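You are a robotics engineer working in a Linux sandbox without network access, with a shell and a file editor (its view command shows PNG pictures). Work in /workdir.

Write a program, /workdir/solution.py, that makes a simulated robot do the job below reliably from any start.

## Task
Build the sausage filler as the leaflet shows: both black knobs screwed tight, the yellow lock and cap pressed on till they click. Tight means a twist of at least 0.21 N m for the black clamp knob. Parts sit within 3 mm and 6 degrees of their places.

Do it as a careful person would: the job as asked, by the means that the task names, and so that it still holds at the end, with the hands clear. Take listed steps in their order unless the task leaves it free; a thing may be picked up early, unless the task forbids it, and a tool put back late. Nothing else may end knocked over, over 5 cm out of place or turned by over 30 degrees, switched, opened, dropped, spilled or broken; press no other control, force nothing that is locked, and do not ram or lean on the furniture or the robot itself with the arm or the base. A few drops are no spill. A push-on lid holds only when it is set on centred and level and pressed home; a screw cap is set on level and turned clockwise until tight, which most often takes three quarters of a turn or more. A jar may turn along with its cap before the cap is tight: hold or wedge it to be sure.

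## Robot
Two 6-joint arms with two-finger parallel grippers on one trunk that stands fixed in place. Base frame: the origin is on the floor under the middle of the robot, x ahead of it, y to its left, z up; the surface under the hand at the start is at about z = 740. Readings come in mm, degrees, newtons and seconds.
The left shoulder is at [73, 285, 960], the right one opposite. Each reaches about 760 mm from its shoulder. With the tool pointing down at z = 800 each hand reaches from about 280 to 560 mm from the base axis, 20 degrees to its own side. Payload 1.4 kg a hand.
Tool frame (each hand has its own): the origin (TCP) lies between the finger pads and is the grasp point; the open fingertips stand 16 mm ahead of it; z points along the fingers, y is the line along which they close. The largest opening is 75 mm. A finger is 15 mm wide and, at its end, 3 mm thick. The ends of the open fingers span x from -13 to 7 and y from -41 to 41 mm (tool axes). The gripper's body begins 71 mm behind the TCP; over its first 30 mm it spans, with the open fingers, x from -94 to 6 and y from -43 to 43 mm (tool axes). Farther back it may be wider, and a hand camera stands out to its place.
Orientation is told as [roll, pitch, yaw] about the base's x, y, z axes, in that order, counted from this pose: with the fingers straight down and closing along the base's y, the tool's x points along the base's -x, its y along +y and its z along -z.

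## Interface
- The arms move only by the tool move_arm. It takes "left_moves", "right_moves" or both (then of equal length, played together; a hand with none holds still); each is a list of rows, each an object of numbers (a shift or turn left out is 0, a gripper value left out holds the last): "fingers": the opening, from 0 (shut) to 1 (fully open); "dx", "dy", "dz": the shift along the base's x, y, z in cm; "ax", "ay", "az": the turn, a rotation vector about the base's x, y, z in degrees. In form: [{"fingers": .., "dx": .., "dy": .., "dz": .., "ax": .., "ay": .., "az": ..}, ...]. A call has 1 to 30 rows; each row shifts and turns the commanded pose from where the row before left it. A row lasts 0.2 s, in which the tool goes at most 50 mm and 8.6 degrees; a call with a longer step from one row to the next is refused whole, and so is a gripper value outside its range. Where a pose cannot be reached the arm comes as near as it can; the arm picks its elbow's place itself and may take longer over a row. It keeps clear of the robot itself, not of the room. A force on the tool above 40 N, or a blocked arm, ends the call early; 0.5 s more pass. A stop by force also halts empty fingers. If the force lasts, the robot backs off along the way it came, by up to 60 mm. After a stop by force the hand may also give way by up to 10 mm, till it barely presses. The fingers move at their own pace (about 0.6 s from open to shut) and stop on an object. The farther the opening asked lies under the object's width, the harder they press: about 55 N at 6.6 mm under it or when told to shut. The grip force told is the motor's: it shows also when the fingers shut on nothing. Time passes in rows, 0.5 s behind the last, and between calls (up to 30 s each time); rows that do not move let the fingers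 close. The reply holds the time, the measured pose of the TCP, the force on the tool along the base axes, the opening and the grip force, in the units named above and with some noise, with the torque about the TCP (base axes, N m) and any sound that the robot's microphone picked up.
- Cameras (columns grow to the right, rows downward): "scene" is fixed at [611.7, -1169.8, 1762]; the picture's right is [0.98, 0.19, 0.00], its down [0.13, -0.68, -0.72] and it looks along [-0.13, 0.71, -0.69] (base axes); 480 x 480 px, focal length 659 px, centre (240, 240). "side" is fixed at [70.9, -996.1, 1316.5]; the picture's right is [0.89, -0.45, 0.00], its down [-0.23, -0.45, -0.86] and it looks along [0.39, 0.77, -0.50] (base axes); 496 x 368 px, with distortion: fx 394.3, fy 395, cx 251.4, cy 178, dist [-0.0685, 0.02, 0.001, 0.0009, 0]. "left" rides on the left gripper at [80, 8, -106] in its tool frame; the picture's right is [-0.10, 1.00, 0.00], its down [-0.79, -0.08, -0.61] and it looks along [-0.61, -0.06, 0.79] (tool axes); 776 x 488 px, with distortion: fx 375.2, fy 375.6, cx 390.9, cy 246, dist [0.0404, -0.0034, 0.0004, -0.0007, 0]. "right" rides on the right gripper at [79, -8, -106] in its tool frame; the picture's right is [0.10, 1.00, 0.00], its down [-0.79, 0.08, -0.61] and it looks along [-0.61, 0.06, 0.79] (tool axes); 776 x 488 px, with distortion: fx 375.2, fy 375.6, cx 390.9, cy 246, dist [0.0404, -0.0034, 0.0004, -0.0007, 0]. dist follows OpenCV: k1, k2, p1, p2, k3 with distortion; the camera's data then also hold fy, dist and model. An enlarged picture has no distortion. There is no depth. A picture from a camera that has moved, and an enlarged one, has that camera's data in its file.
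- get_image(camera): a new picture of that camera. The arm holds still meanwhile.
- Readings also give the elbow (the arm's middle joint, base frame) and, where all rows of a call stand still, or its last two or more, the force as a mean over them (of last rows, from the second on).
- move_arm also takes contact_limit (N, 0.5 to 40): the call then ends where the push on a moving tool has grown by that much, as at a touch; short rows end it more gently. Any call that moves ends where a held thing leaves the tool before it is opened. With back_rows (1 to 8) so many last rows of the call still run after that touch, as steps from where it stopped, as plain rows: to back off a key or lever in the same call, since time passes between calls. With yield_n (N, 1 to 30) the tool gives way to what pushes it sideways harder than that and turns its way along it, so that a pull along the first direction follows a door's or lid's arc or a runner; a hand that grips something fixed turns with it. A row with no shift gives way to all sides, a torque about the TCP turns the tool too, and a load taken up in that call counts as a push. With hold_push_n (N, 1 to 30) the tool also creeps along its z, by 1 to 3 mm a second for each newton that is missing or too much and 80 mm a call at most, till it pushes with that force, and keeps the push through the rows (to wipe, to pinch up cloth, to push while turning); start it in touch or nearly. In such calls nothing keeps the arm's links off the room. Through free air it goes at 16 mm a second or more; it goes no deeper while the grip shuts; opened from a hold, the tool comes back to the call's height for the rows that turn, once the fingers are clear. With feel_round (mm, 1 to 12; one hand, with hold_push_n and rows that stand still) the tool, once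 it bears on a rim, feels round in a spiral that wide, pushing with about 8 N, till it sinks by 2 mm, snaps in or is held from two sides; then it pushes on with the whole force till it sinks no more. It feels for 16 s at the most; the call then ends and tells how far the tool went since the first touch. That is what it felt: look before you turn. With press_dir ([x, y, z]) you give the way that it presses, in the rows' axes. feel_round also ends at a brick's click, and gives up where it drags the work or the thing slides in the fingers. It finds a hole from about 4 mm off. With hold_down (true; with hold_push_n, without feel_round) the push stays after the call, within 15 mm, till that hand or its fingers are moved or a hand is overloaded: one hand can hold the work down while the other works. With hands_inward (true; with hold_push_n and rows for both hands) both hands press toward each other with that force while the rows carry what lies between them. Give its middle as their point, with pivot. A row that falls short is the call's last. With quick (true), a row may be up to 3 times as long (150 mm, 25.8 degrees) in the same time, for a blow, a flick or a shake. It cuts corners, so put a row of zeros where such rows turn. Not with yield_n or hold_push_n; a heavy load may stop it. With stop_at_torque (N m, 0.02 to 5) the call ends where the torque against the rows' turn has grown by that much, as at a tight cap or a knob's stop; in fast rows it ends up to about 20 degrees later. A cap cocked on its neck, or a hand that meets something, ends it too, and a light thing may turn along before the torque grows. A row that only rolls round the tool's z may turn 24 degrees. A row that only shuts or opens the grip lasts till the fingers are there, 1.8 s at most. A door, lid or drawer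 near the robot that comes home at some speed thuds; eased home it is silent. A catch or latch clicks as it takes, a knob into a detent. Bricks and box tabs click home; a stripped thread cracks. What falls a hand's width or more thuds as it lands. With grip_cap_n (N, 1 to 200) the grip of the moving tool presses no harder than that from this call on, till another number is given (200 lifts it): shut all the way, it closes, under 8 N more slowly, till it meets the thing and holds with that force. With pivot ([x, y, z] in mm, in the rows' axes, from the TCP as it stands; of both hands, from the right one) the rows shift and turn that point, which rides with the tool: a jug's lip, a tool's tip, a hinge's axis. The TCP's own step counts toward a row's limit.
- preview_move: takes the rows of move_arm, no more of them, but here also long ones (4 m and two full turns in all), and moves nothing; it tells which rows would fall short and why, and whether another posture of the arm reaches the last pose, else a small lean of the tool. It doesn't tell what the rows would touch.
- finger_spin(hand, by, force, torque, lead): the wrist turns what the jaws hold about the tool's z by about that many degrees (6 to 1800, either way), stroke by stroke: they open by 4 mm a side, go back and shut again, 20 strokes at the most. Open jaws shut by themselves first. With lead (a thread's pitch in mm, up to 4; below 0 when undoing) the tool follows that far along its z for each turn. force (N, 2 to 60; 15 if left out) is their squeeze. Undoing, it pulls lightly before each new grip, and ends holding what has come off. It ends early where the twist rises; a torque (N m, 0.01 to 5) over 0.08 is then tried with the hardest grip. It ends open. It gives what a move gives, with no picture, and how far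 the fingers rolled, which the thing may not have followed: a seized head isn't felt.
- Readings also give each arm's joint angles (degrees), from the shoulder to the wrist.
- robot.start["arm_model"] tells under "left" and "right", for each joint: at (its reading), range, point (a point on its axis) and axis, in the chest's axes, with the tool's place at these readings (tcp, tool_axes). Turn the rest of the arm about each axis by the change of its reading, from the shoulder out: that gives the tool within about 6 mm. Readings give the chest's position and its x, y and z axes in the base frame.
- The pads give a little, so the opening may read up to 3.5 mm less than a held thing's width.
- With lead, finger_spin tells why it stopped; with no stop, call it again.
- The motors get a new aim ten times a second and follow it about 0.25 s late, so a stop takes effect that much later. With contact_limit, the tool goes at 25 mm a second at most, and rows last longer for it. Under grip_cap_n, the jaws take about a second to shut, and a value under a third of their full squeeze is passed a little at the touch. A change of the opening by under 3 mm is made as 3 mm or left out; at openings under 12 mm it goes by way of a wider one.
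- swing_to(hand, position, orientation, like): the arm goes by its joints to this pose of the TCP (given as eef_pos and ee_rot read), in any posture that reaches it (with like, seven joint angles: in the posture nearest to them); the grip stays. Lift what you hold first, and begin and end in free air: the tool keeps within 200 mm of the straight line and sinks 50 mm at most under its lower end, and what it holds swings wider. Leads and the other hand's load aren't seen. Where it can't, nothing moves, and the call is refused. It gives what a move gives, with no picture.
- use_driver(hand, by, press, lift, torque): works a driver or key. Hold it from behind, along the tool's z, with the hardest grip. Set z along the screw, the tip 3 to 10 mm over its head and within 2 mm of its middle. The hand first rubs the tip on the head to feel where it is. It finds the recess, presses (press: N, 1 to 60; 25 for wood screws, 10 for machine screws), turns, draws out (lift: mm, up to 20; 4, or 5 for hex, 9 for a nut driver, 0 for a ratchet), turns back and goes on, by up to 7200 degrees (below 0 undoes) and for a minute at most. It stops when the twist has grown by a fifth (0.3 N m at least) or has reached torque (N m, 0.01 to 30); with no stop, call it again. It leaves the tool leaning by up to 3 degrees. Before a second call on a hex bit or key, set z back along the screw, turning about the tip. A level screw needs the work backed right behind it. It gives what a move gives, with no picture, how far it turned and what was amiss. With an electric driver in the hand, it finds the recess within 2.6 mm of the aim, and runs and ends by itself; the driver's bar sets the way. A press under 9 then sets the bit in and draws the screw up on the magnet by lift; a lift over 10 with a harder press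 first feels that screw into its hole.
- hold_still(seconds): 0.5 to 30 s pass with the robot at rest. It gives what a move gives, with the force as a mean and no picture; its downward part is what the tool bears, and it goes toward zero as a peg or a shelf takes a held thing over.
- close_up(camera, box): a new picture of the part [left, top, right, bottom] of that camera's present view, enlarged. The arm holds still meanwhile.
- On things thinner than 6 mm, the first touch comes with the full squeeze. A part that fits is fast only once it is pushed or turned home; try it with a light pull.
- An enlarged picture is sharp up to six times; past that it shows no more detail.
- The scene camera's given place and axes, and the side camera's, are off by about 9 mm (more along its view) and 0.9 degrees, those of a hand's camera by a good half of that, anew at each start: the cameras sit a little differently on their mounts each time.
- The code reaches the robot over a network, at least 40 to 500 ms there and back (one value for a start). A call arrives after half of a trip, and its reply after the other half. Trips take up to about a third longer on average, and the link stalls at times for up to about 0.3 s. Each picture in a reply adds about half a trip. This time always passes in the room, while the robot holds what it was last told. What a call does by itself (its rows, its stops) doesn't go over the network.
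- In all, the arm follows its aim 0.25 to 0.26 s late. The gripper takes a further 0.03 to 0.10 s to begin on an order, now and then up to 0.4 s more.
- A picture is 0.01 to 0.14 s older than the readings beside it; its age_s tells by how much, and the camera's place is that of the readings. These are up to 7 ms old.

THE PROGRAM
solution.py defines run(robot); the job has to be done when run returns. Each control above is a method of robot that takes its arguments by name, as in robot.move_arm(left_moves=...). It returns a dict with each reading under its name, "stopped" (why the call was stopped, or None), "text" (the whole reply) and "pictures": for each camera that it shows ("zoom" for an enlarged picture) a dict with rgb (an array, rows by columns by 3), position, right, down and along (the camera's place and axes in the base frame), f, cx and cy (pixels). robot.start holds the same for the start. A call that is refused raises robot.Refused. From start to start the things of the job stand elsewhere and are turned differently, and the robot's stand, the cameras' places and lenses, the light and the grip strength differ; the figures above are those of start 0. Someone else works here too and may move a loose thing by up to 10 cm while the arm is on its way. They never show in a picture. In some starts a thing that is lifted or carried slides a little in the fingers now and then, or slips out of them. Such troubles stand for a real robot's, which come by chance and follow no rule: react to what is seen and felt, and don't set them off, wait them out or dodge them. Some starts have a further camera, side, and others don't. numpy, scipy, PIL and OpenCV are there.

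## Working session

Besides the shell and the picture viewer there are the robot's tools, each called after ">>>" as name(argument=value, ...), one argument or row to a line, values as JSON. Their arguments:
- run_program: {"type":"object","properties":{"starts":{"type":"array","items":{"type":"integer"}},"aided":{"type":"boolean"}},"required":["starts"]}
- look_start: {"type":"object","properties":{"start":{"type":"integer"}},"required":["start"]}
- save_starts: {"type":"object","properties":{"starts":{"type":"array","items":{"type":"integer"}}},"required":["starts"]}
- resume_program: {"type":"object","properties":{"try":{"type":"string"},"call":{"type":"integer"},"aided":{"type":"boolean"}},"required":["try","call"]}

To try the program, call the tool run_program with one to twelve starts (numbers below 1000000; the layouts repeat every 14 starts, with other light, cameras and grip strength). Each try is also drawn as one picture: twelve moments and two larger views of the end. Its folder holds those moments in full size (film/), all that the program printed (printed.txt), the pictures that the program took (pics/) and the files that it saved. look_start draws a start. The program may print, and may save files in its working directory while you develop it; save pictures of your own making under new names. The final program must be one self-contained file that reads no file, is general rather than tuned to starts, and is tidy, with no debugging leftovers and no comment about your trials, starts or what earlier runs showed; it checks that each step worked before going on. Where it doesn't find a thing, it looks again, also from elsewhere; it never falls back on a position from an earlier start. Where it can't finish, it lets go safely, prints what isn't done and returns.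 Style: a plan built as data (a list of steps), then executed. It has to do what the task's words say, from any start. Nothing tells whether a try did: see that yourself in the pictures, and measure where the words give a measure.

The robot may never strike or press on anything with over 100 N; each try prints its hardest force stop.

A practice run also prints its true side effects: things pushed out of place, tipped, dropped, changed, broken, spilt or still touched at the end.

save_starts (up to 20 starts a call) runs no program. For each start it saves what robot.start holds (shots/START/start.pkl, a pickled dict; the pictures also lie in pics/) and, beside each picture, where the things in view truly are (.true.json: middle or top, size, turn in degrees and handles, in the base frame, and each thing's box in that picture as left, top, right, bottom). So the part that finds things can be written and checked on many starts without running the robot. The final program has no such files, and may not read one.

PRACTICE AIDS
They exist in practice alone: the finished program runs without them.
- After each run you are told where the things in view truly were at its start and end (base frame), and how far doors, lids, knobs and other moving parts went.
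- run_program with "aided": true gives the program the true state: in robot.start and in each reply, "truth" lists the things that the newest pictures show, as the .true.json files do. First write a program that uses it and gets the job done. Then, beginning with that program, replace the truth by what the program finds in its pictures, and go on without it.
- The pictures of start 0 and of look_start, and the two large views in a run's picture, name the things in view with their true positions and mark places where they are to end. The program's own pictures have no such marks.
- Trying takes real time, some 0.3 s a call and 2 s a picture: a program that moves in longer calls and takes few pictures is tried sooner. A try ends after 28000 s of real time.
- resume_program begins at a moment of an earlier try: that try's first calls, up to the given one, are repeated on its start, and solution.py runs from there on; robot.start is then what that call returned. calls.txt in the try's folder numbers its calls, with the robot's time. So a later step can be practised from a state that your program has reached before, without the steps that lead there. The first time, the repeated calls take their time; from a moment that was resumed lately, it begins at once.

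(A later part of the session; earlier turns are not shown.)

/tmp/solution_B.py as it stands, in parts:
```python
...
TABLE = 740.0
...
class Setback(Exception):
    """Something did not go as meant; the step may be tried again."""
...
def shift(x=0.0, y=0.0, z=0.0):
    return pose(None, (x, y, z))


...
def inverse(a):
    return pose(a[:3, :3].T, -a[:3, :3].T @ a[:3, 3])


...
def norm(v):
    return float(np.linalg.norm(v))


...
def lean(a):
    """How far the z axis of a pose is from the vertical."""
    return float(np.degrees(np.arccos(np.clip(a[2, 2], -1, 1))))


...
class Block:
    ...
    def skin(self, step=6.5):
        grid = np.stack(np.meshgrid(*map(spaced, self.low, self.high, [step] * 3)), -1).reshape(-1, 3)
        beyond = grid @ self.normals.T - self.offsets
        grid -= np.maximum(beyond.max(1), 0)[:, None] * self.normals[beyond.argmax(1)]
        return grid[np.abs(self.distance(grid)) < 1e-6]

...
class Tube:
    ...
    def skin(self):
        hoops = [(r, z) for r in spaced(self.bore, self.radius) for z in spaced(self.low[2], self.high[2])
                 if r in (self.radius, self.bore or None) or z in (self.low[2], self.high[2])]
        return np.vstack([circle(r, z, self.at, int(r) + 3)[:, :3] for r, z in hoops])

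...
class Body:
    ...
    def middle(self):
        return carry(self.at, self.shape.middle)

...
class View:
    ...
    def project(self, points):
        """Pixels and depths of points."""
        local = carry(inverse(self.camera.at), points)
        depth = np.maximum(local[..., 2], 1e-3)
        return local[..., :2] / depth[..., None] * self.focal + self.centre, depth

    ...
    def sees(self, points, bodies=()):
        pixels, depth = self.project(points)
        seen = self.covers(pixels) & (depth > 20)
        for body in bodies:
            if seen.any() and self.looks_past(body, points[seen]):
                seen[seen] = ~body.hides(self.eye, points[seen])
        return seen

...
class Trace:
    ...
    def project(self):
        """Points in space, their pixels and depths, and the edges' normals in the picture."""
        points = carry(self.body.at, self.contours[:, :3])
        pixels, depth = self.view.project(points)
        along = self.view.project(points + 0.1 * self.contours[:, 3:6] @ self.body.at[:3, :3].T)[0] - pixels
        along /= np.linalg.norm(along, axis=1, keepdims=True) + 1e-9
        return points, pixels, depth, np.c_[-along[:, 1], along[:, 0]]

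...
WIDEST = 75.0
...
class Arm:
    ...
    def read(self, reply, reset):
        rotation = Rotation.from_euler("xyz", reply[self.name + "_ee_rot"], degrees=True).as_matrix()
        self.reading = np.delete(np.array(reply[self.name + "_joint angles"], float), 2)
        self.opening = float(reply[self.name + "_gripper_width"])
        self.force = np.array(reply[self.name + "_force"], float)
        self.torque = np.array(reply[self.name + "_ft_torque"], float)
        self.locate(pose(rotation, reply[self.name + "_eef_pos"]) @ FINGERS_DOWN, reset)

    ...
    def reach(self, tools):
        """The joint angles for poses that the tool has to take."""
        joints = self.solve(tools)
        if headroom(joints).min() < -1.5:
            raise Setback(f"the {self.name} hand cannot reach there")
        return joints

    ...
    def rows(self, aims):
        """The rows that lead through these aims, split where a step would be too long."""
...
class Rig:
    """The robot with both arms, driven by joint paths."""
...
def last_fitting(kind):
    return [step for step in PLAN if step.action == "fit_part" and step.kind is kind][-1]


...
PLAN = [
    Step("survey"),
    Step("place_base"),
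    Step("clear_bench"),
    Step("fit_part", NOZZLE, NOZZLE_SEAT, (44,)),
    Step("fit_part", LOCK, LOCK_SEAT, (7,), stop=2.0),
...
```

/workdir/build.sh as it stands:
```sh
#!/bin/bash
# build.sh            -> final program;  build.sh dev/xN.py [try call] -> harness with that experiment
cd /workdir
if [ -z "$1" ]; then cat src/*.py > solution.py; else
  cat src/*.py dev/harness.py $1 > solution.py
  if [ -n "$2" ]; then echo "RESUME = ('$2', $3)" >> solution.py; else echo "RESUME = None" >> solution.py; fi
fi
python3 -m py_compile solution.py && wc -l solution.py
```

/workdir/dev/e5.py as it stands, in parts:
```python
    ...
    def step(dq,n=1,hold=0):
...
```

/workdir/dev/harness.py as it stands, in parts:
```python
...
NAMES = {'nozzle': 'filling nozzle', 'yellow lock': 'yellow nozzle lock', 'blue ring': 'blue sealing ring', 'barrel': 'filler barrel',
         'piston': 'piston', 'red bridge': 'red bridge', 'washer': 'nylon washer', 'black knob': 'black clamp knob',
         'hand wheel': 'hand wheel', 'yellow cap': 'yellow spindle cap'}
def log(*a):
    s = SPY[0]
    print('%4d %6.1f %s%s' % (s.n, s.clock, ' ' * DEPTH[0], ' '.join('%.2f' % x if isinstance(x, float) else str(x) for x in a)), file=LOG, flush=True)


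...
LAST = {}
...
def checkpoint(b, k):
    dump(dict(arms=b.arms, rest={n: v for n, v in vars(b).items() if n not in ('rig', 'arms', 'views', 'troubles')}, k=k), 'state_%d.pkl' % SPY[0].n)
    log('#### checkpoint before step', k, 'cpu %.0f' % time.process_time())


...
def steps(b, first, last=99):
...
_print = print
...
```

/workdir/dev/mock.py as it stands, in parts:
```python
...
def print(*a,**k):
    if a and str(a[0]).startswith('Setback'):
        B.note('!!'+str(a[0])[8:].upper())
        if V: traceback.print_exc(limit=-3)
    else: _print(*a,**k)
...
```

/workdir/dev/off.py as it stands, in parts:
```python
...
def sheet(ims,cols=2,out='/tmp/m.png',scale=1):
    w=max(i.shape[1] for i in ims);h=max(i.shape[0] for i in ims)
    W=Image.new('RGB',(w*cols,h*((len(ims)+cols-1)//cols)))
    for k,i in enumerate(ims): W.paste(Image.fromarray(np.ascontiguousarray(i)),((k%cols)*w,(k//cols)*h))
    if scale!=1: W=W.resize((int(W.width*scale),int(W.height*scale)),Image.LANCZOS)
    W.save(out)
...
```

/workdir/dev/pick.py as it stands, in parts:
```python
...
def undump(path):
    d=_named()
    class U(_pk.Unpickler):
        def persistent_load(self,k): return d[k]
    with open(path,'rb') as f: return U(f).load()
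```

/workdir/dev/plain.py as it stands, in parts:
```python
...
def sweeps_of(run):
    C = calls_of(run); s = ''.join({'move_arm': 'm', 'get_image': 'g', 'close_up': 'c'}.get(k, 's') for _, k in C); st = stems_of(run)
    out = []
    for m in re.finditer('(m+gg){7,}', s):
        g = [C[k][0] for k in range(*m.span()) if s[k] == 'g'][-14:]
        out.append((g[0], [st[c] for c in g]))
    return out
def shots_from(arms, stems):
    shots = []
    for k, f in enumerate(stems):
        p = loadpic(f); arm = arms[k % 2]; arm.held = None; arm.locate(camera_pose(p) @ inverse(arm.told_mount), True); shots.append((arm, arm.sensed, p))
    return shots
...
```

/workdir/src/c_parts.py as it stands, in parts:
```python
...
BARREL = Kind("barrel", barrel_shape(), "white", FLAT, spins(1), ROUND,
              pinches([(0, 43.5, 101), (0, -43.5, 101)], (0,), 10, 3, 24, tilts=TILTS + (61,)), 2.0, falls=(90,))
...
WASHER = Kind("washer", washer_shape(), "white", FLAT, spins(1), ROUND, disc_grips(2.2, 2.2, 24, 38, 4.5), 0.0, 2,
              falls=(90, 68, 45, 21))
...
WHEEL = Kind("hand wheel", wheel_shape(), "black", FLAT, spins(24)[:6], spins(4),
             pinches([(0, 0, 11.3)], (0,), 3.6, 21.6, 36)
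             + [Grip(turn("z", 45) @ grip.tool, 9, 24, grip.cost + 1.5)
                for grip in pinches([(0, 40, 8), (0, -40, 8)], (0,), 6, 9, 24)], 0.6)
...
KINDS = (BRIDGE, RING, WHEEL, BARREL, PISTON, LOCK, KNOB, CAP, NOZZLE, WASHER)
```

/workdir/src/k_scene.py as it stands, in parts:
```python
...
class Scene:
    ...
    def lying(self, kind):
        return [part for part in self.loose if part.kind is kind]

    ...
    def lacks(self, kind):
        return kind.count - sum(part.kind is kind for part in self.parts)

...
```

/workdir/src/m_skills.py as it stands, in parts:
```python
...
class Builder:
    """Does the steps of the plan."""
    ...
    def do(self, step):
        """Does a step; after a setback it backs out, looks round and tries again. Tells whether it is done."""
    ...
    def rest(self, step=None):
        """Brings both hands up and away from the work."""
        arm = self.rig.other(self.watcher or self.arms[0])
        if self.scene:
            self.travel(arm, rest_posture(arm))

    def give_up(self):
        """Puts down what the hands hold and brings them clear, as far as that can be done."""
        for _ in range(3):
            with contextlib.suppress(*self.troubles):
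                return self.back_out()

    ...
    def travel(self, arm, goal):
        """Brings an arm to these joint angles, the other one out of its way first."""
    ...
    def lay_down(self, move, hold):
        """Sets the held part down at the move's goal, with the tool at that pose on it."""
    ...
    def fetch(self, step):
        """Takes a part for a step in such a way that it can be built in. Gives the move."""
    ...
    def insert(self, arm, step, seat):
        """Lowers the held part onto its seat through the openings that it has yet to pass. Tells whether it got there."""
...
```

```bash
cd /workdir && sed -n 60,120p dev/traces.py; grep -n "def read" -A22 src/e_arm.py; grep -n "def rows" -A18 src/e_arm.py; grep -h "checkpoint" runs/048_start66/log.txt | head -20 | cut -c1-80; cat dev/off.py | head -30
```

```text
        out['base'] = shift(*(at[:3, 3] - e[:3])) @ turn('z', bearing(at[:, 0]) - e[3])
    m = re.search(r'tilt [\d.]+/(\d+) yaw -?[\d.]+/(-?[\d.]+)', l)
    if m: out['tilt'], out['yaw'] = float(m[1]), float(m[2]) + (bearing(out['base'][:, 0]) if name == 'compare' else 0)
    m = re.search(r'true \[([^\]]*)\]', l)
    if name == 'compare' and m: out['abs'] = carry(out['base'], nums(m[1]))
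    m = re.search(r' err \[([^\]]*)\]', l)
    if name in ('sight', 'sight_held') and m: out['abs'] = part.middle - nums(m[1])
    return out
def record(name):
    f = getattr(Builder, name)
    def g(self, *a, **k):
        if self.scene is None or LAST.get('recording'): return f(self, *a, **k)
        os.makedirs('cases', exist_ok=True); n = SPY[0].n; S = copy.copy(self.scene)
        if name != 'look_round': S.room = S.boards = None
        args = [len(x) if isinstance(x, list) else x for x in a]
        stem = 'cases/%04d_%s' % (n, name)
        dump((self.arms, S, self.watcher, args), stem + '.pkl'); LAST['recording'] = True
        try: r = f(self, *a, **k)
        finally: LAST['recording'] = False
        part = a[1] if name in ('sight', 'compare') else a[0].held if name == 'sight_held' else None
        try: pickle.dump(dict(truth_of(self, name, part), last=SPY[0].n, result=r), open(stem + '.true', 'wb'))
        except Exception as e: log('RECORD', repr(e))
        return r
    setattr(Builder, name, g)
for n in ('sight', 'sight_held', 'compare', 'sight_work', 'overlook', 'look_round'): record(n)
102:    def read(self, reply, reset):
103-        rotation = Rotation.from_euler("xyz", reply[self.name + "_ee_rot"], degrees=True).as_matrix()
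104-        self.reading = np.delete(np.array(reply[self.name + "_joint angles"], float), 2)
105-        self.opening = float(reply[self.name + "_gripper_width"])
106-        self.force = np.array(reply[self.name + "_force"], float)
107-        self.torque = np.array(reply[self.name + "_ft_torque"], float)
108-        self.locate(pose(rotation, reply[self.name + "_eef_pos"]) @ FINGERS_DOWN, reset)
109-
110-    def locate(self, told_tool, reset=False):
111-        reading = solve(self.side, told_tool)
112-        if np.isfinite(reading).all():
113-            self.reading = reading
114-        if reset:
115-            self.aim, self.push, self.astray = self.reading.copy(), np.zeros(6), True
116-        self.sensed = self.reading + BACKLASH * np.clip((self.reading - self.aim + self.push) / (0.8 * PLAY), -1, 1)
117-        if self.held is not None:
118-            self.held.at = self.tool @ self.grip
119-
120-    def hold(self, part, at):
121-        """Takes the part to be in the fingers at that pose, turned about a round part's axis as before."""
122-        if part.kind.symmetry is ROUND:
123-            at = at @ turn("z", bearing((inverse(at) @ part.at)[:, 0]))
124-        self.held, self.grip, part.at = part, inverse(self.tool) @ at, at
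208:    def rows(self, aims):
209-        """The rows that lead through these aims, split where a step would be too long."""
210-        rows, tools = [], chain(self.side, np.vstack([self.aim, aims]))[0]
211-        for a, b in zip(tools, tools[1:]):
212-            step = between(a, b) * (0.1, 0.1, 0.1, 1, 1, 1)
213-            count = int(max(norm(step[:3]) / 4.9, norm(step[3:]) / 8.5)) + 1
214-            rows += [dict(zip(("dx", "dy", "dz", "ax", "ay", "az"), (step / count).tolist()))] * count
215-        return rows
216-
217-
218-def paced(side, paths, pace):
219-    """Spreads joint paths of equal length over rows, with a soft start and end; pace is in mm a row."""
220-    costs = []
221-    for arm_side, path in zip(side, paths):
222-        tools = chain(arm_side, path)[0]
223-        steps = np.array([between(a, b) for a, b in zip(tools, tools[1:])])
224-        costs += [np.linalg.norm(steps[:, :3], axis=1), 6.5 * np.linalg.norm(steps[:, 3:], axis=1),
225-                  5.0 * np.abs(np.diff(path, axis=0)).max(1)]
226-    covered = np.r_[0, np.cumsum(np.max(costs, 0) + 1e-9)]
  55  124.9 #### checkpoint before step 1 cpu 39
 146  363.2 #### checkpoint before step 2 cpu 65
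 146  363.2 #### checkpoint before step 3 cpu 65
 216  518.8 #### checkpoint before step 4 cpu 79
 281  649.7 #### checkpoint before step 5 cpu 93
 292  682.5 #### checkpoint before step 6 cpu 94
 348  796.0 #### checkpoint before step 7 cpu 114
 391  876.3 #### checkpoint before step 8 cpu 126
 449  993.6 #### checkpoint before step 9 cpu 139
 612 1357.5 #### checkpoint before step 10 cpu 220
 651 1426.2 #### checkpoint before step 11 cpu 228
 688 1495.2 #### checkpoint before step 12 cpu 243
 729 1576.8 #### checkpoint before step 13 cpu 254
 908 1998.1 #### checkpoint before step 14 cpu 257
 964 2105.8 #### checkpoint before step 15 cpu 276
1114 2508.2 #### checkpoint before step 16 cpu 280
1167 2615.6 #### checkpoint before step 17 cpu 298
1210 2699.1 #### checkpoint before step 18 cpu 310
1226 2738.7 #### checkpoint before step 19 cpu 310
1228 2744.5 #### checkpoint before step 20 cpu 310
# offline helpers
import glob, json, pickle, os, sys, time
for f in sorted(glob.glob('/workdir/src/[a-y]_*.py')): exec(compile(open(f).read(),f,'exec'))
np.set_printoptions(precision=2, suppress=True, linewidth=170)
from PIL import Image
def loadpic(stem):
    p=json.load(open(stem+'.json')); p['rgb']=np.array(Image.open(stem+'.png').convert('RGB')); return p
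def overlay(view,bodies,others=(),scale=1,rot=True,gain=1.0,box=None):
    im=cv2.resize(np.clip((np.exp(view.tone)-25)*float(gain),0,255).astype(np.uint8),None,fx=scale,fy=scale,interpolation=cv2.INTER_CUBIC)
    for b in bodies:
        t=Trace(view,b,(*bodies,*others))
        if len(t.contours)==0: continue
        for u,v in (t.project()[1]+0.5)*scale-0.5: cv2.circle(im,(int(u*16),int(v*16)),16,(0,255,0),-1,cv2.LINE_AA,4)
    if box is not None: im=im[int(box[1]*scale):int(box[3]*scale),int(box[0]*scale):int(box[2]*scale)]
    return im[::-1,::-1] if rot else im
def sheet(ims,cols=2,out='/tmp/m.png',scale=1):
    w=max(i.shape[1] for i in ims);h=max(i.shape[0] for i in ims)
    W=Image.new('RGB',(w*cols,h*((len(ims)+cols-1)//cols)))
    for k,i in enumerate(ims): W.paste(Image.fromarray(np.ascontiguousarray(i)),((k%cols)*w,(k//cols)*h))
    if scale!=1: W=W.resize((int(W.width*scale),int(W.height*scale)),Image.LANCZOS)
    W.save(out)
def dimfit(make,d,keys,pairs,free,reaches=(2,1,0.6,0.4),others=()):
    """pairs: list of (view, body); all bodies get shape make(d); free: bodies with slack"""
    from scipy.optimize import least_squares
    for reach in reaches:
        sh=make(d); tr=[]
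        for v,b in pairs:
            b.shape=sh; t=Trace(v,b,(b,*others)); t.eye=carry(inverse(b.at),v.eye); allc=sh.contours(t.eye)
            t.mask=v.sees(carry(b.at,allc[:,:3]),(b,*others))
            if t.mask.sum()<4: continue
```

```bash
cd /workdir && cat > dev/x8.py <<'E'
ATTEMPTS = 5
DROP = [None]
_call = Rig.call
def call(self, control, moving, **kw):
    arm = next((a for a in moving if a.held), None)
    if arm and DROP[0] is not None and control == 'move_arm':
        key = arm.name + '_moves'; rows = kw[key]; n = len([r for r in rows if 'dx' in r])
        if n >= DROP[0]:
            k = max(DROP[0], 1); rows = [dict(r) for r in rows[:k]]; name = arm.held.kind.name; DROP[0] = None
            rows[-1]['fingers'] = min(1.0, (arm.opening + 9) / WIDEST)
            self.robot.move_arm(**{key: rows + [{}]})
            reply = self.robot.move_arm(**{key: [{'fingers': 0.0}]})
            for a in self.arms: a.read(reply, a is arm)
            LAST['height'] = arm.held.skin[:, 2].min() - TABLE
            raise Setback('the %s was let slip from %.0f mm' % (name, LAST['height']))
        DROP[0] -= n
    return _call(self, control, moving, **kw)
Rig.call = call
def drop_part(self, step):
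    move = self.fetch(step); arm = move.arm
    if DROP[0] is not None:
        self.travel(arm, arm.reach(shift(z=step.entries[0] + 14 - step.release) @ move.goal @ inverse(arm.grip)))
    DROP[0] = None
    self.lay_down(replace(move, goal=move.source), move.grip.approach)
Builder.drop_part = drop_part
_look_round = Builder.look_round
def look_round(self):
    _look_round(self); kind = LAST.get('kind')
    if kind:
        T = [(t.get('tilt'), np.round(t['centre']).astype(int).tolist()) for t in SPY[0].truth or [] if t['name'] == NAMES[kind.name]]
        log('#### after look', kind.name, [(round(lean(p.at)), p.middle.round()) for p in self.scene.lying(kind)], 'true', T)
Builder.look_round = look_round
def experiment(b, first):
    if not steps(b, first, 1): return
    if b.scene.lacks(WASHER) or FULL(b): return steps(b, max(first, 1))
    steps(b, max(first, 1), 3)
    rng = np.random.default_rng(int(abs(b.scene.base.at[0, 3]) * 1000))
    kinds = [k for k in rng.permutation(KINDS) if k is not BARREL] + [BARREL]
    for kind in kinds:
        LAST['kind'] = kind; DROP[0] = int(rng.integers(4, 15)); step = last_fitting(kind); n = SPY[0].n
        PLAN.insert(PLAN.index(step), replace(step, action='drop_part')); mine = PLAN[PLAN.index(step) - 1]
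        ok = b.do(mine); PLAN.remove(mine); DROP[0] = None
        _print('=>', kind.name, 'OK' if ok else 'LOST', SPY[0].n - n)
        if not ok: b.give_up()
        checkpoint(b, 3)
    b.rest()
def FULL(b): return norm(b.scene.lying(WHEEL)[0].middle[:2] - (610, -271)) < 25
E
./build.sh dev/x8.py
```

```text
3375 solution.py
```

>>> run_program(
  starts=[75,89,70,72,76,80],
  aided=true,
)

```text
start 75: the program ran to its end; ended at 2817 s after 1217 calls; force stops 0; side effects: none; picture: runs/054_start75/film.png
truly, at the start (base frame, mm): sausage filler base middle [538.0, 209.0, 841.0], turned -137.0 degrees; filling nozzle middle [397.0, 20.0, 753.0], turned 82.0 degrees; blue sealing ring middle [246.0, 313.0, 756.0], turned -47.0 degrees; filler barrel middle [454.0, 382.0, 795.0], turned -108.0 degrees; piston middle [277.0, 468.0, 829.0], turned -9.0 degrees; red bridge middle [605.0, -38.0, 761.0], turned -23.0 degrees; nylon washer middle [464.0, -83.0, 742.0], turned -53.0 degrees; nylon washer middle [654.0, -292.0, 751.0], turned -75.0 degrees; hand wheel middle [612.0, -270.0, 747.0], turned -62.0 degrees; yellow nozzle lock middle [348.0, -65.0, 746.0], turned -178.0 degrees; black clamp knob middle [229.0, 74.0, 748.0], turned -92.0 degrees; black clamp knob middle [473.0, 84.0, 748.0], turned -107.0 degrees; yellow spindle cap middle [707.0, 67.0, 748.0], turned 44.0 degrees; seal board middle [246.0, 313.0, 747.0], turned -47.0 degrees; lock rest middle [233.0, 177.0, 746.0], turned -45.0 degrees; nozzle rest middle [325.0, 141.0, 748.0], turned -45.0 degrees
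truly, at the end (base frame, mm): sausage filler base middle [435.0, 417.0, 841.0], turned -11.0 degrees; filling nozzle middle [417.0, 322.0, 773.0], turned -11.0 degrees; blue sealing ring middle [436.0, 422.0, 797.0], turned 65.0 degrees; filler barrel middle [436.0, 422.0, 854.0], turned -104.0 degrees; piston middle [436.0, 422.0, 888.0], turned -11.0 degrees; red bridge middle [437.0, 423.0, 914.0], turned -11.0 degrees; nylon washer middle [507.0, 409.0, 921.0], turned -6.0 degrees; nylon washer middle [366.0, 436.0, 921.0], turned 83.0 degrees; hand wheel middle [436.0, 422.0, 959.0], turned -11.0 degrees; yellow nozzle lock middle [425.0, 364.0, 807.0], turned 169.0 degrees; black clamp knob middle [365.0, 435.0, 932.0], turned -20.0 degrees; black clamp knob middle [507.0, 408.0, 932.0], turned -70.0 degrees; yellow spindle cap middle [436.0, 422.0, 975.0], turned 72.0 degrees; seal board middle [246.0, 313.0, 747.0], turned -47.0 degrees; lock rest middle [233.0, 177.0, 746.0], turned -45.0 degrees; nozzle rest middle [325.0, 141.0, 748.0], turned -45.0 degrees
554 the washer cannot be moved.
1090 the hand wheel is not where it was.
calls 1217 clock 2817 cpu 394

start 89: the program ran to its end; ended at 2382 s after 1059 calls; force stops 0; side effects: none; picture: runs/054_start89/film.png
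truly, at the start (base frame, mm): sausage filler base middle [538.0, 209.0, 841.0], turned -137.0 degrees; filling nozzle middle [397.0, 20.0, 753.0], turned 82.0 degrees; blue sealing ring middle [246.0, 312.0, 756.0], turned -47.0 degrees; filler barrel middle [454.0, 382.0, 795.0], turned -108.0 degrees; piston middle [277.0, 468.0, 829.0], turned -9.0 degrees; red bridge middle [605.0, -39.0, 761.0], turned -23.0 degrees; nylon washer middle [464.0, -83.0, 742.0], turned -53.0 degrees; nylon washer middle [654.0, -292.0, 751.0], turned -75.0 degrees; hand wheel middle [612.0, -270.0, 747.0], turned -62.0 degrees; yellow nozzle lock middle [348.0, -65.0, 746.0], turned -178.0 degrees; black clamp knob middle [229.0, 74.0, 748.0], turned -92.0 degrees; black clamp knob middle [473.0, 84.0, 748.0], turned -107.0 degrees; yellow spindle cap middle [707.0, 66.0, 748.0], turned 44.0 degrees; lock rest middle [233.0, 177.0, 746.0], turned -45.0 degrees; nozzle rest middle [325.0, 141.0, 748.0], turned -45.0 degrees; seal board middle [246.0, 312.0, 747.0], turned -47.0 degrees
truly, at the end (base frame, mm): sausage filler base middle [442.0, 274.0, 841.0], turned -26.0 degrees; filling nozzle middle [399.0, 187.0, 773.0], turned -26.0 degrees; blue sealing ring middle [444.0, 278.0, 797.0], turned 62.0 degrees; filler barrel middle [443.0, 279.0, 854.0], turned -116.0 degrees; piston middle [443.0, 278.0, 888.0], turned -27.0 degrees; red bridge middle [443.0, 278.0, 914.0], turned -27.0 degrees; nylon washer middle [508.0, 247.0, 921.0], turned -22.0 degrees; nylon washer middle [380.0, 311.0, 921.0], turned -110.0 degrees; hand wheel middle [443.0, 278.0, 959.0], turned -28.0 degrees; yellow nozzle lock middle [418.0, 226.0, 807.0], turned 152.0 degrees; black clamp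 knob middle [380.0, 310.0, 932.0], turned -35.0 degrees; black clamp knob middle [509.0, 246.0, 932.0], turned -111.0 degrees; yellow spindle cap middle [443.0, 278.0, 975.0], turned 63.0 degrees; seal board middle [246.0, 313.0, 747.0], turned -47.0 degrees; lock rest middle [233.0, 177.0, 746.0], turned -45.0 degrees; nozzle rest middle [325.0, 141.0, 748.0], turned -45.0 degrees
calls 1059 clock 2382 cpu 281

start 70: the program ran to its end; ended at 3488 s after 1707 calls; force stops 0; side effects: none; picture: runs/054_start70/film.png
truly, at the start (base frame, mm): sausage filler base middle [525.0, -126.0, 841.0], turned -24.0 degrees; filling nozzle middle [523.0, 26.0, 753.0], turned -100.0 degrees; blue sealing ring middle [420.0, 264.0, 756.0], turned -80.0 degrees; filler barrel middle [641.0, 125.0, 795.0], turned 160.0 degrees; piston middle [631.0, 299.0, 829.0], turned 65.0 degrees; red bridge middle [580.0, -393.0, 761.0], turned -79.0 degrees; nylon washer middle [453.0, -368.0, 742.0], turned 61.0 degrees; nylon washer middle [318.0, -423.0, 742.0], turned 117.0 degrees; hand wheel middle [402.0, -561.0, 747.0], turned 2.0 degrees; yellow nozzle lock middle [297.0, -84.0, 746.0], turned 175.0 degrees; black clamp knob middle [373.0, -207.0, 748.0], turned 1.0 degrees; black clamp knob middle [638.0, -260.0, 748.0], turned -173.0 degrees; yellow spindle cap middle [344.0, -153.0, 748.0], turned -119.0 degrees; washer rest middle [390.0, -290.0, 747.0], turned -90.0 degrees; lock rest middle [390.0, 160.0, 746.0], turned -90.0 degrees; nozzle rest middle [430.0, 70.0, 748.0], turned -90.0 degrees
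truly, at the end (base frame, mm): 
114 the washer was let slip from 23 mm.
146 the washer is not where it was.
=> washer OK 89
215 the piston was let slip from 87 mm.
=> piston OK 82
289 the yellow cap was let slip from 82 mm.
=> yellow cap OK 86
373 the black knob was let slip from 180 mm.
=> black knob OK 60
433 the nozzle was let slip from 49 mm.
=> nozzle OK 61
495 the hand wheel was let slip from 40 mm.
=> hand wheel OK 60
554 the yellow lock was let slip from 59 mm.
=> yellow lock OK 76
636 the blue ring was let slip from 54 mm.
758 the red bridge has slipped from the fingers.
904 the blue ring is not to be seen.
1046 the blue ring is not to be seen.
1189 the blue ring is not to be seen.
=> blue ring LOST 571
1233 the piston was let slip from 49 mm.
1244 the piston is not where it was.
1362 the barrel has slipped from the fingers.
1494 the red bridge is not to be seen.
1632 the red bridge is not to be seen.
=> red bridge LOST 437
1646 the barrel was let slip from 41 mm.
=> barrel OK 67
calls 1707 clock 3488 cpu 562

start 72: the program ran to its end; ended at 1914 s after 821 calls; force stops 1, the hardest at 40 N; side effects: none; picture: runs/054_start72/film.png
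truly, at the start (base frame, mm): sausage filler base middle [399.0, -200.0, 841.0], turned 6.0 degrees; filling nozzle middle [223.0, -71.0, 753.0], turned -180.0 degrees; blue sealing ring middle [434.0, 220.0, 756.0], turned -61.0 degrees; filler barrel middle [675.0, -46.0, 795.0], turned 122.0 degrees; piston middle [571.0, 132.0, 829.0], turned 86.0 degrees; red bridge middle [438.0, -487.0, 761.0], turned -120.0 degrees; nylon washer middle [456.0, -364.0, 742.0], turned -70.0 degrees; nylon washer middle [222.0, -260.0, 742.0], turned -176.0 degrees; hand wheel middle [297.0, -608.0, 747.0], turned 117.0 degrees; yellow nozzle lock middle [379.0, 97.0, 746.0], turned 86.0 degrees; black clamp knob middle [209.0, -207.0, 748.0], turned -174.0 degrees; black clamp knob middle [561.0, -263.0, 748.0], turned -161.0 degrees; yellow spindle cap middle [526.0, -366.0, 748.0], turned -60.0 degrees; lock rest middle [290.0, 60.0, 746.0], turned -90.0 degrees; nozzle rest middle [330.0, -30.0, 748.0], turned -90.0 degrees; washer rest middle [290.0, -390.0, 747.0], turned -90.0 degrees
truly, at the end (base frame, mm): sausage filler base middle [399.0, -200.0, 841.0], turned 6.0 degrees; filling nozzle middle [218.0, -74.0, 753.0], turned 168.0 degrees; blue sealing ring middle [467.0, 147.0, 745.0], turned -63.0 degrees; filler barrel middle [676.0, -41.0, 795.0], turned 105.0 degrees; piston middle [552.0, 123.0, 829.0], turned 88.0 degrees; red bridge middle [391.0, -434.0, 745.0], turned -119.0 degrees; nylon washer middle [485.0, -352.0, 742.0], turned -82.0 degrees; nylon washer middle [222.0, -260.0, 742.0], turned -176.0 degrees; hand wheel middle [301.0, -608.0, 747.0], turned 117.0 degrees; yellow nozzle lock middle [400.0, 41.0, 746.0], turned -14.0 degrees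; black clamp knob middle [209.0, -207.0, 748.0], turned -174.0 degrees; black clamp knob middle [610.0, -274.0, 748.0], turned -166.0 degrees; yellow spindle cap middle [512.0, -304.0, 748.0], turned -49.0 degrees; washer rest middle [290.0, -390.0, 747.0], turned -90.0 degrees; bridge rest middle [436.0, -487.0, 748.0], turned -119.0 degrees; seal board middle [433.0, 225.0, 747.0], turned -60.0 degrees
69 the yellow cap was let slip from 141 mm.
=> yellow cap OK 58
129 the blue ring was let slip from 66 mm.
=> blue ring OK 65
193 the washer was let slip from 87 mm.
=> washer OK 57
245 the hand wheel was let slip from 37 mm.
=> hand wheel OK 54
304 the nozzle was let slip from 52 mm.
=> nozzle OK 62
367 the yellow lock was let slip from 37 mm.
=> yellow lock OK 85
450 the red bridge was let slip from 90 mm.
=> red bridge OK 63
514 the black knob was let slip from 145 mm.
=> black knob OK 60
578 the piston was let slip from 77 mm.
=> piston OK 72
642 the barrel was let slip from 77 mm.
653 the barrel is not where it was.
696 the fingers missed the barrel.
769 the barrel is not where it was.
=> barrel OK 187
calls 821 clock 1914 cpu 298

start 76: the program ran to its end; ended at 1559 s after 828 calls; force stops 0; side effects: none; picture: runs/054_start76/film.png
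truly, at the start (base frame, mm): sausage filler base middle [577.0, -36.0, 841.0], turned 105.0 degrees; filling nozzle middle [304.0, -78.0, 753.0], turned 175.0 degrees; blue sealing ring middle [344.0, 358.0, 756.0], turned -107.0 degrees; filler barrel middle [586.0, 172.0, 795.0], turned -57.0 degrees; piston middle [529.0, 322.0, 829.0], turned -133.0 degrees; red bridge middle [572.0, -250.0, 761.0], turned -103.0 degrees; nylon washer middle [320.0, 13.0, 746.0], turned 7.0 degrees; nylon washer middle [440.0, -92.0, 742.0], turned -21.0 degrees; hand wheel middle [369.0, -391.0, 747.0], turned -180.0 degrees; yellow nozzle lock middle [423.0, 220.0, 746.0], turned -128.0 degrees; black clamp knob middle [478.0, -283.0, 748.0], turned 123.0 degrees; black clamp knob middle [417.0, -40.0, 748.0], turned -69.0 degrees; yellow spindle cap middle [515.0, -463.0, 748.0], turned -138.0 degrees; washer rest middle [340.0, -240.0, 747.0], turned -90.0 degrees; nozzle rest middle [329.0, 45.0, 748.0], turned -107.0 degrees; lock rest middle [340.0, 210.0, 746.0], turned -90.0 degrees
truly, at the end (base frame, mm): sausage filler base middle [402.0, -61.0, 841.0], turned 45.0 degrees; filling nozzle middle [464.0, -504.0, 753.0], turned 25.0 degrees; blue sealing ring middle [353.0, 360.0, 756.0], turned -109.0 degrees; filler barrel middle [573.0, 218.0, 795.0], turned -54.0 degrees; piston middle [535.0, 309.0, 829.0], turned -146.0 degrees; red bridge middle [585.0, -251.0, 761.0], turned -104.0 degrees; nylon washer middle [320.0, 13.0, 746.0], turned 7.0 degrees; nylon washer middle [346.0, -531.0, 742.0], turned -35.0 degrees; hand wheel middle [389.0, -362.0, 747.0], turned -174.0 degrees; yellow nozzle lock middle [429.0, 167.0, 746.0], turned -34.0 degrees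; black clamp knob middle [520.0, -216.0, 748.0], turned 106.0 degrees; black clamp knob middle [406.0, -304.0, 748.0], turned -108.0 degrees; yellow spindle cap middle [515.0, -465.0, 748.0], turned -138.0 degrees; seal board middle [346.0, 353.0, 747.0], turned -109.0 degrees; washer rest middle [339.0, -240.0, 747.0], turned -89.0 degrees; lock rest middle [340.0, 210.0, 746.0], turned -90.0 degrees
155 the blue ring was let slip from 54 mm.
=> blue ring OK 59
218 the hand wheel was let slip from 76 mm.
=> hand wheel OK 59
273 the nozzle was let slip from 43 mm.
=> nozzle OK 55
331 the red bridge was let slip from 61 mm.
=> red bridge OK 60
391 the black knob was let slip from 115 mm.
=> black knob OK 58
448 the washer was let slip from 53 mm.
=> washer OK 60
509 the yellow cap was let slip from 47 mm.
=> yellow cap OK 56
558 the yellow lock is not where it was.
601 the yellow lock was let slip from 23 mm.
=> yellow lock OK 112
685 the piston was let slip from 37 mm.
696 the piston is not where it was.
=> piston OK 90
767 the barrel was let slip from 61 mm.
778 the barrel is not where it was.
=> barrel OK 72
calls 828 clock 1559 cpu 171

start 80: the program ran to its end; ended at 1906 s after 1037 calls; force stops 0; side effects: none; picture: runs/054_start80/film.png
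truly, at the start (base frame, mm): sausage filler base middle [514.0, -11.0, 841.0], turned 89.0 degrees; filling nozzle middle [671.0, 83.0, 753.0], turned -144.0 degrees; blue sealing ring middle [436.0, 406.0, 756.0], turned -106.0 degrees; filler barrel middle [551.0, 248.0, 795.0], turned -100.0 degrees; piston middle [756.0, 229.0, 829.0], turned 97.0 degrees; red bridge middle [636.0, -253.0, 761.0], turned -92.0 degrees; nylon washer middle [535.0, -156.0, 742.0], turned 67.0 degrees; nylon washer middle [427.0, -284.0, 742.0], turned -111.0 degrees; hand wheel middle [610.0, -418.0, 747.0], turned -68.0 degrees; yellow nozzle lock middle [560.0, 158.0, 746.0], turned 146.0 degrees; black clamp knob middle [326.0, -80.0, 748.0], turned -132.0 degrees; black clamp knob middle [391.0, -19.0, 748.0], turned 70.0 degrees; yellow spindle cap middle [387.0, 41.0, 748.0], turned 173.0 degrees; washer rest middle [390.0, -190.0, 747.0], turned -90.0 degrees; nozzle rest middle [430.0, 170.0, 748.0], turned -90.0 degrees; lock rest middle [390.0, 260.0, 746.0], turned -90.0 degrees
truly, at the end (base frame, mm): sausage filler base middle [391.0, -27.0, 841.0], turned 25.0 degrees; filling nozzle middle [706.0, 89.0, 753.0], turned -149.0 degrees; blue sealing ring middle [439.0, 389.0, 756.0], turned -109.0 degrees; filler barrel middle [569.0, 233.0, 795.0], turned -103.0 degrees; piston middle [346.0, 567.0, 829.0], turned 170.0 degrees; red bridge middle [408.0, -534.0, 745.0], turned 147.0 degrees; nylon washer middle [535.0, -156.0, 742.0], turned 67.0 degrees; nylon washer middle [433.0, -283.0, 742.0], turned -111.0 degrees; hand wheel middle [510.0, -338.0, 747.0], turned -93.0 degrees; yellow nozzle lock middle [314.0, 196.0, 746.0], turned -42.0 degrees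; black clamp knob middle [365.0, -334.0, 748.0], turned 175.0 degrees; black clamp knob middle [377.0, -420.0, 748.0], turned 10.0 degrees; yellow spindle cap middle [540.0, 549.0, 748.0], turned 19.0 degrees; seal board middle [441.0, 399.0, 747.0], turned -103.0 degrees; lock rest middle [390.0, 260.0, 746.0], turned -90.0 degrees; washer rest middle [390.0, -190.0, 747.0], turned -90.0 degrees
145 the piston was let slip from 78 mm.
=> piston OK 76
222 the nozzle was let slip from 71 mm.
252 the nozzle cannot be moved.
280 the nozzle cannot be moved.
306 the nozzle cannot be moved.
332 the nozzle cannot be moved.
=> nozzle LOST 129
350 the hand wheel was let slip from 89 mm.
=> hand wheel OK 177
523 the washer was let slip from 41 mm.
=> washer OK 54
582 the yellow cap was let slip from 98 mm.
=> yellow cap OK 117
697 the yellow lock was let slip from 28 mm.
=> yellow lock OK 85
785 the red bridge was let slip from 63 mm.
=> red bridge OK 66
849 the black knob was let slip from 24 mm.
=> black knob OK 59
911 the blue ring was let slip from 63 mm.
=> blue ring OK 68
972 the barrel was let slip from 55 mm.
983 the barrel is not where it was.
=> barrel OK 71
calls 1037 clock 1906 cpu 213
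```

```bash
cd /workdir; grep -n "####  *after\|#### after\|!!!!\|MOVED" runs/054_start70/log.txt | cut -c1-240 | tail -32; echo; grep -n "#### after\|!!!!\|MOVED" runs/054_start80/log.txt | cut -c1-220 | head -14
```

```text
573: 858 1689.5    #### after look blue ring [] true []
599: 904 1786.2    #### after look blue ring [] true []
600: 904 1786.2  !!!! Setback: the blue ring is not to be seen. uncover < fetch < drop_part < do
604: 930 1842.2  #### after look blue ring [] true []
609: 952 1891.3    #### after look blue ring [] true []
638:1001 1991.7    #### after look blue ring [] true []
664:1046 2081.7    #### after look blue ring [] true []
665:1046 2081.7  !!!! Setback: the blue ring is not to be seen. uncover < fetch < drop_part < do
671:1074 2140.0  #### after look blue ring [] true []
676:1096 2189.9    #### after look blue ring [] true []
705:1144 2289.7    #### after look blue ring [] true []
731:1189 2386.9    #### after look blue ring [] true []
732:1189 2386.9  !!!! Setback: the blue ring is not to be seen. uncover < fetch < drop_part < do
742:1217 2446.1    #### after look red bridge [] true []
762:1233 2484.8  !!!! Setback: the piston was let slip from 49 mm. call < <genexpr> < send < follow < follow < rise < grasp < take < park < uncover < fetch < drop_part < do
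770:1244 2508.2  !!!! Setback: the piston is not where it was. make_sure < lay_down < back_out < do
778:1276 2562.3  #### after look red bridge [] true []
785:1300 2617.6    #### after look red bridge [] true []
820:1351 2715.7    #### after look red bridge [] true []
833:1362 2750.8  !!!! Setback: the barrel has slipped from the fingers. call < call < <genexpr> < send < follow < follow < rise < grasp < take < park < uncover < fetch < drop_part < do
847:1400 2822.2  #### after look red bridge [] true []
854:1424 2875.9    #### after look red bridge [] true []
883:1472 2973.2    #### after look red bridge [] true []
886:1494 3026.6    #### after look red bridge [] true []
887:1494 3026.6  !!!! Setback: the red bridge is not to be seen. uncover < fetch < drop_part < do
891:1520 3083.1  #### after look red bridge [] true []
896:1542 3137.5    #### after look red bridge [] true []
925:1589 3232.6    #### after look red bridge [] true []
949:1632 3325.9    #### after look red bridge [] true []
950:1632 3325.9  !!!! Setback: the red bridge is not to be seen. uncover < fetch < drop_part < do
966:1646 3365.3  !!!! Setback: the barrel was let slip from 41 mm. call < <genexpr> < send < follow < follow < rise < grasp < take < fetch < drop_part < do
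980:1684 3434.3  #### after look barrel [(0, array([374., 468., 795.]))] true []

71: 117  259.7     MOVED sausage filler base [514.0, -11.0, 841.0] [492.0, -19.0, 841.0]
73: 118  262.9     MOVED sausage filler base [492.0, -19.0, 841.0] [464.0, -24.0, 842.0]
75: 119  266.4     MOVED sausage filler base [464.0, -24.0, 842.0] [430.0, -26.0, 841.0]
77: 120  269.6     MOVED sausage filler base [430.0, -26.0, 841.0] [392.0, -27.0, 841.0]
106: 145  318.5  !!!! Setback: the piston was let slip from 78 mm. call < <genexpr> < send < follow < follow < rise < grasp < take < fetch < drop_part < do
112: 175  367.4  #### after look piston [(0, array([755., 238., 829.]))] true [(0, [751, 237, 829])]
162: 222  451.7  !!!! Setback: the nozzle was let slip from 71 mm. call < <genexpr> < send < follow < follow < drive < travel < lay_down < park < fetch < drop_part < do
170: 252  501.7  #### after look nozzle [(97, array([707.,  90., 753.]))] true [(7, [706, 89, 753])]
174: 252  501.7  !!!! Setback: the nozzle cannot be moved. park < fetch < drop_part < do
180: 280  554.6  #### after look nozzle [(97, array([707.,  90., 753.]))] true [(7, [706, 89, 753])]
184: 280  554.6  !!!! Setback: the nozzle cannot be moved. park < fetch < drop_part < do
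188: 306  597.3  #### after look nozzle [(97, array([707.,  90., 753.]))] true [(7, [706, 89, 753])]
192: 306  597.3  !!!! Setback: the nozzle cannot be moved. park < fetch < drop_part < do
196: 332  640.8  #### after look nozzle [(97, array([707.,  90., 753.]))] true [(7, [706, 89, 753])]
```

View /workdir/runs/054_start70/film.png

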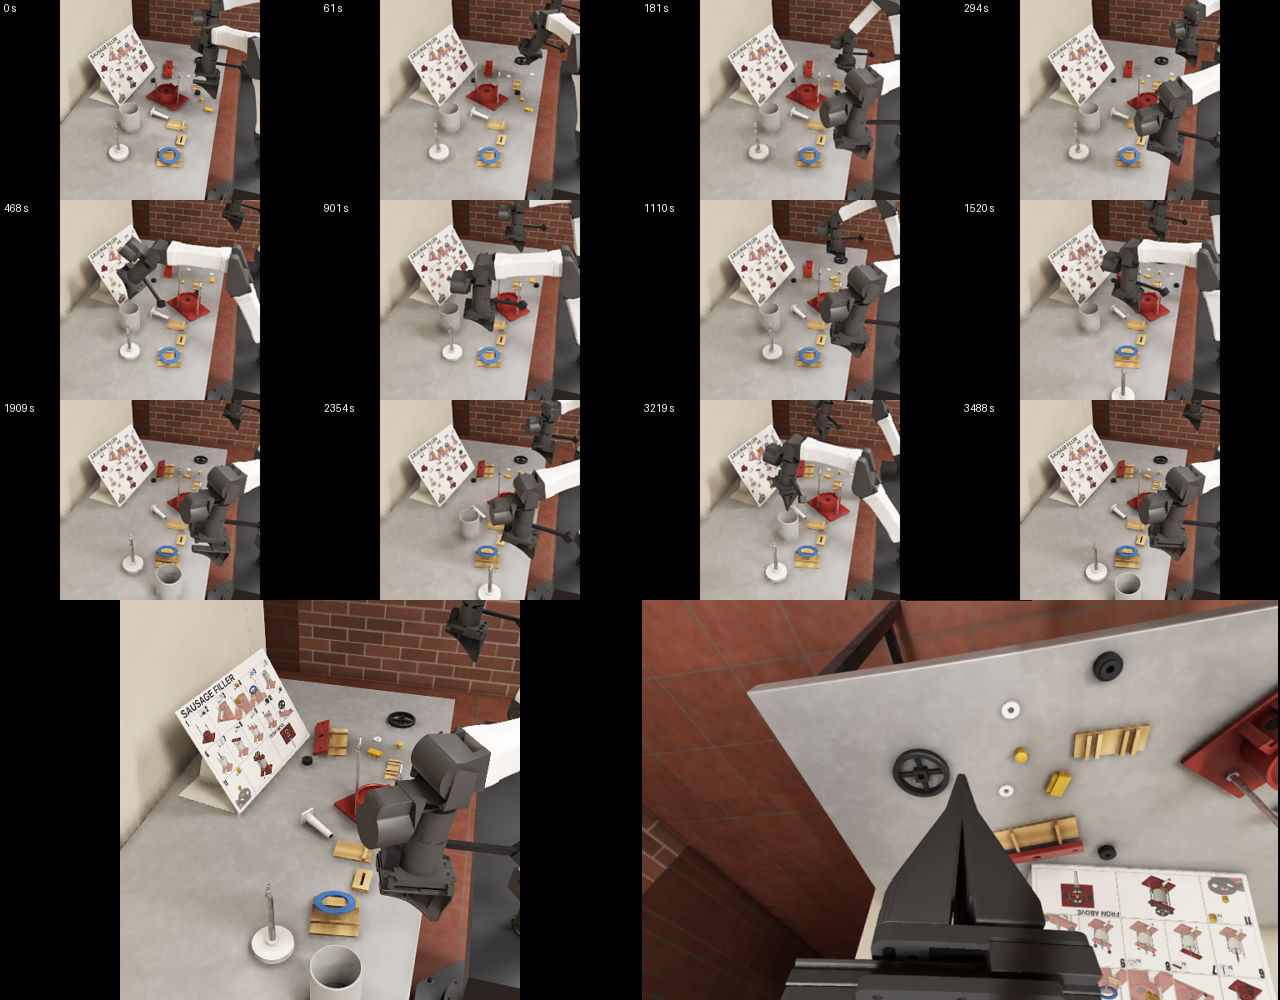

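```bash
cd /workdir && export OMP_NUM_THREADS=1 OPENBLAS_NUM_THREADS=1 && grep -n "#### after\|!!!!" runs/054_start70/log.txt | cut -c1-200 | sed -n 14,24p; ls runs/054_start70/cases | grep look_round | grep pkl | tr '\n' ' '; cat > /tmp/r1.py <<'E'
exec(open('/workdir/dev/plain.py').read())
run='/workdir/runs/054_start70'; sw=dict(sweeps_of(run)); print(list(sw))
arms,S,w,a=undump(sorted(glob.glob(run+'/cases/*look_round.pkl'))[-1])
c=[c for c in sw if c>1190][0]; ims=[]
for P in (np.array([420,264,760.]),np.array([600,-393,760.])):
    V=sorted((v for v in map(view_of,shots_from(arms,sw[c])) if v.sees(P[None])[0]),key=lambda v:norm(v.eye-P))[:4]
    for v in V:
        px=v.project(P)[0].astype(int); im=np.pad(np.clip(np.exp(v.tone)-25,0,255).astype(np.uint8),((130,130),(130,130),(0,0)))[px[1]+10:px[1]+250,px[0]+10:px[0]+250]; ims.append(cv2.resize(im,(320,320),interpolation=cv2.INTER_CUBIC)[::-1,::-1])
sheet(ims,4)
E
python3 /tmp/r1.py; grep -n "^ *75[0-9] \|^ *63[0-9] " runs/054_start70/log.txt | cut -c1-200 | head -30
```

```text
364: 523 1043.1  #### after look hand wheel [(0, array([ 404., -574.,  747.]))] true []
401: 554 1102.4  !!!! Setback: the yellow lock was let slip from 59 mm. call < <genexpr> < send < follow < follow < drive < travel < drop_part < do
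407: 582 1151.6  #### after look yellow lock [(90, array([ 423., -352.,  746.]))] true []
465: 636 1258.9  !!!! Setback: the blue ring was let slip from 54 mm. call < <genexpr> < send < follow < follow < drive < travel < drop_part < do
471: 666 1311.4  #### after look blue ring [] true []
478: 690 1355.5    #### after look blue ring [] true []
513: 743 1451.5    #### after look blue ring [] true []
529: 758 1487.8  !!!! Setback: the red bridge has slipped from the fingers. call < call < <genexpr> < send < follow < follow < drive < travel < lay_down < park < uncover < fetch < drop_part < do
535: 786 1539.3  #### after look blue ring [] true []
540: 808 1590.7    #### after look blue ring [] true []
573: 858 1689.5    #### after look blue ring [] true []
0120_look_round.pkl 0153_look_round.pkl 0224_look_round.pkl 0296_look_round.pkl 0379_look_round.pkl 0439_look_round.pkl 0501_look_round.pkl 0560_look_round.pkl 0643_look_round.pkl 0668_look_round.pkl 0720_look_round.pkl 0764_look_round.pkl 0786_look_round.pkl 0835_look_round.pkl 0881_look_round.pkl 0908_look_round.pkl 0930_look_round.pkl 0978_look_round.pkl 1023_look_round.pkl 1052_look_round.pkl 1074_look_round.pkl 1121_look_round.pkl 1166_look_round.pkl 1195_look_round.pkl 1253_look_round.pkl 1278_look_round.pkl 1328_look_round.pkl 1377_look_round.pkl 1402_look_round.pkl 1449_look_round.pkl 1472_look_round.pkl 1498_look_round.pkl 1520_look_round.pkl 1566_look_round.pkl 1609_look_round.pkl 1661_look_round.pkl [13, 122, 156, 227, 299, 381, 441, 503, 562, 646, 670, 723, 788, 838, 932, 981, 1026, 1076, 1124, 1169, 1197, 1256, 1280, 1331, 1380, 1404, 1522, 1569, 1612, 1664]
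462: 631 1250.8     settle left [413.7 302.6 766.1] [0. 0. 0.] 2.20 3 -> None miss [-2.7 -0.4 -3.   0.1  0.9 -0. ] F [-3. -1.  8.]
463: 634 1255.0     sight_held left 6 -> True sup 0.96/156 open 15.0 no truth tilt 1.0
464: 634 1255.0   =take -> True opening 15.0
465: 636 1258.9  !!!! Setback: the blue ring was let slip from 54 mm. call < <genexpr> < send < follow < follow < drive < travel < drop_part < do
466: 636 1258.9  back_out
522: 750 1470.0       settle right [ 577.3 -379.7  789.3] [0. 0. 0.] 2.00 2 -> None miss [-1.2 -1.1 -1.1  0.2  0.3  0. ] F [-2. -1.  2.]
523: 751 1472.3       glide right [ 577.3 -379.7  773.3] 6 -> True miss [-2.3  0.4 -2.3  0.3  0.2 -0. ] F [0. 0. 3.]
524: 754 1477.2       settle right [ 577.3 -379.7  773.3] [0. 0. 0.] 2.20 3 -> None miss [ 0.7 -0.2  2.3 -0.1 -0.4 -0.1] F [ 8.  0. -2.]
525: 757 1481.8       sight_held right 6 -> True sup 0.94/157 open 43.9 no truth tilt 1.1
526: 757 1481.8     =take -> True opening 43.9
527: 757 1481.8     lay_down Move(right tilt 26->26 cost 4.9) [-20.    0.   15.6]
528: 758 1487.8       ! move_arm {} stopped in row 6 (right hand): the held thing left the tool; the commanded pose is now the measured one
529: 758 1487.8  !!!! Setback: the red bridge has slipped from the fingers. call < call < <genexpr> < send < follow < follow < drive < travel < lay_down < park < uncover < fetch < drop_part < do
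530: 758 1487.8  back_out
```

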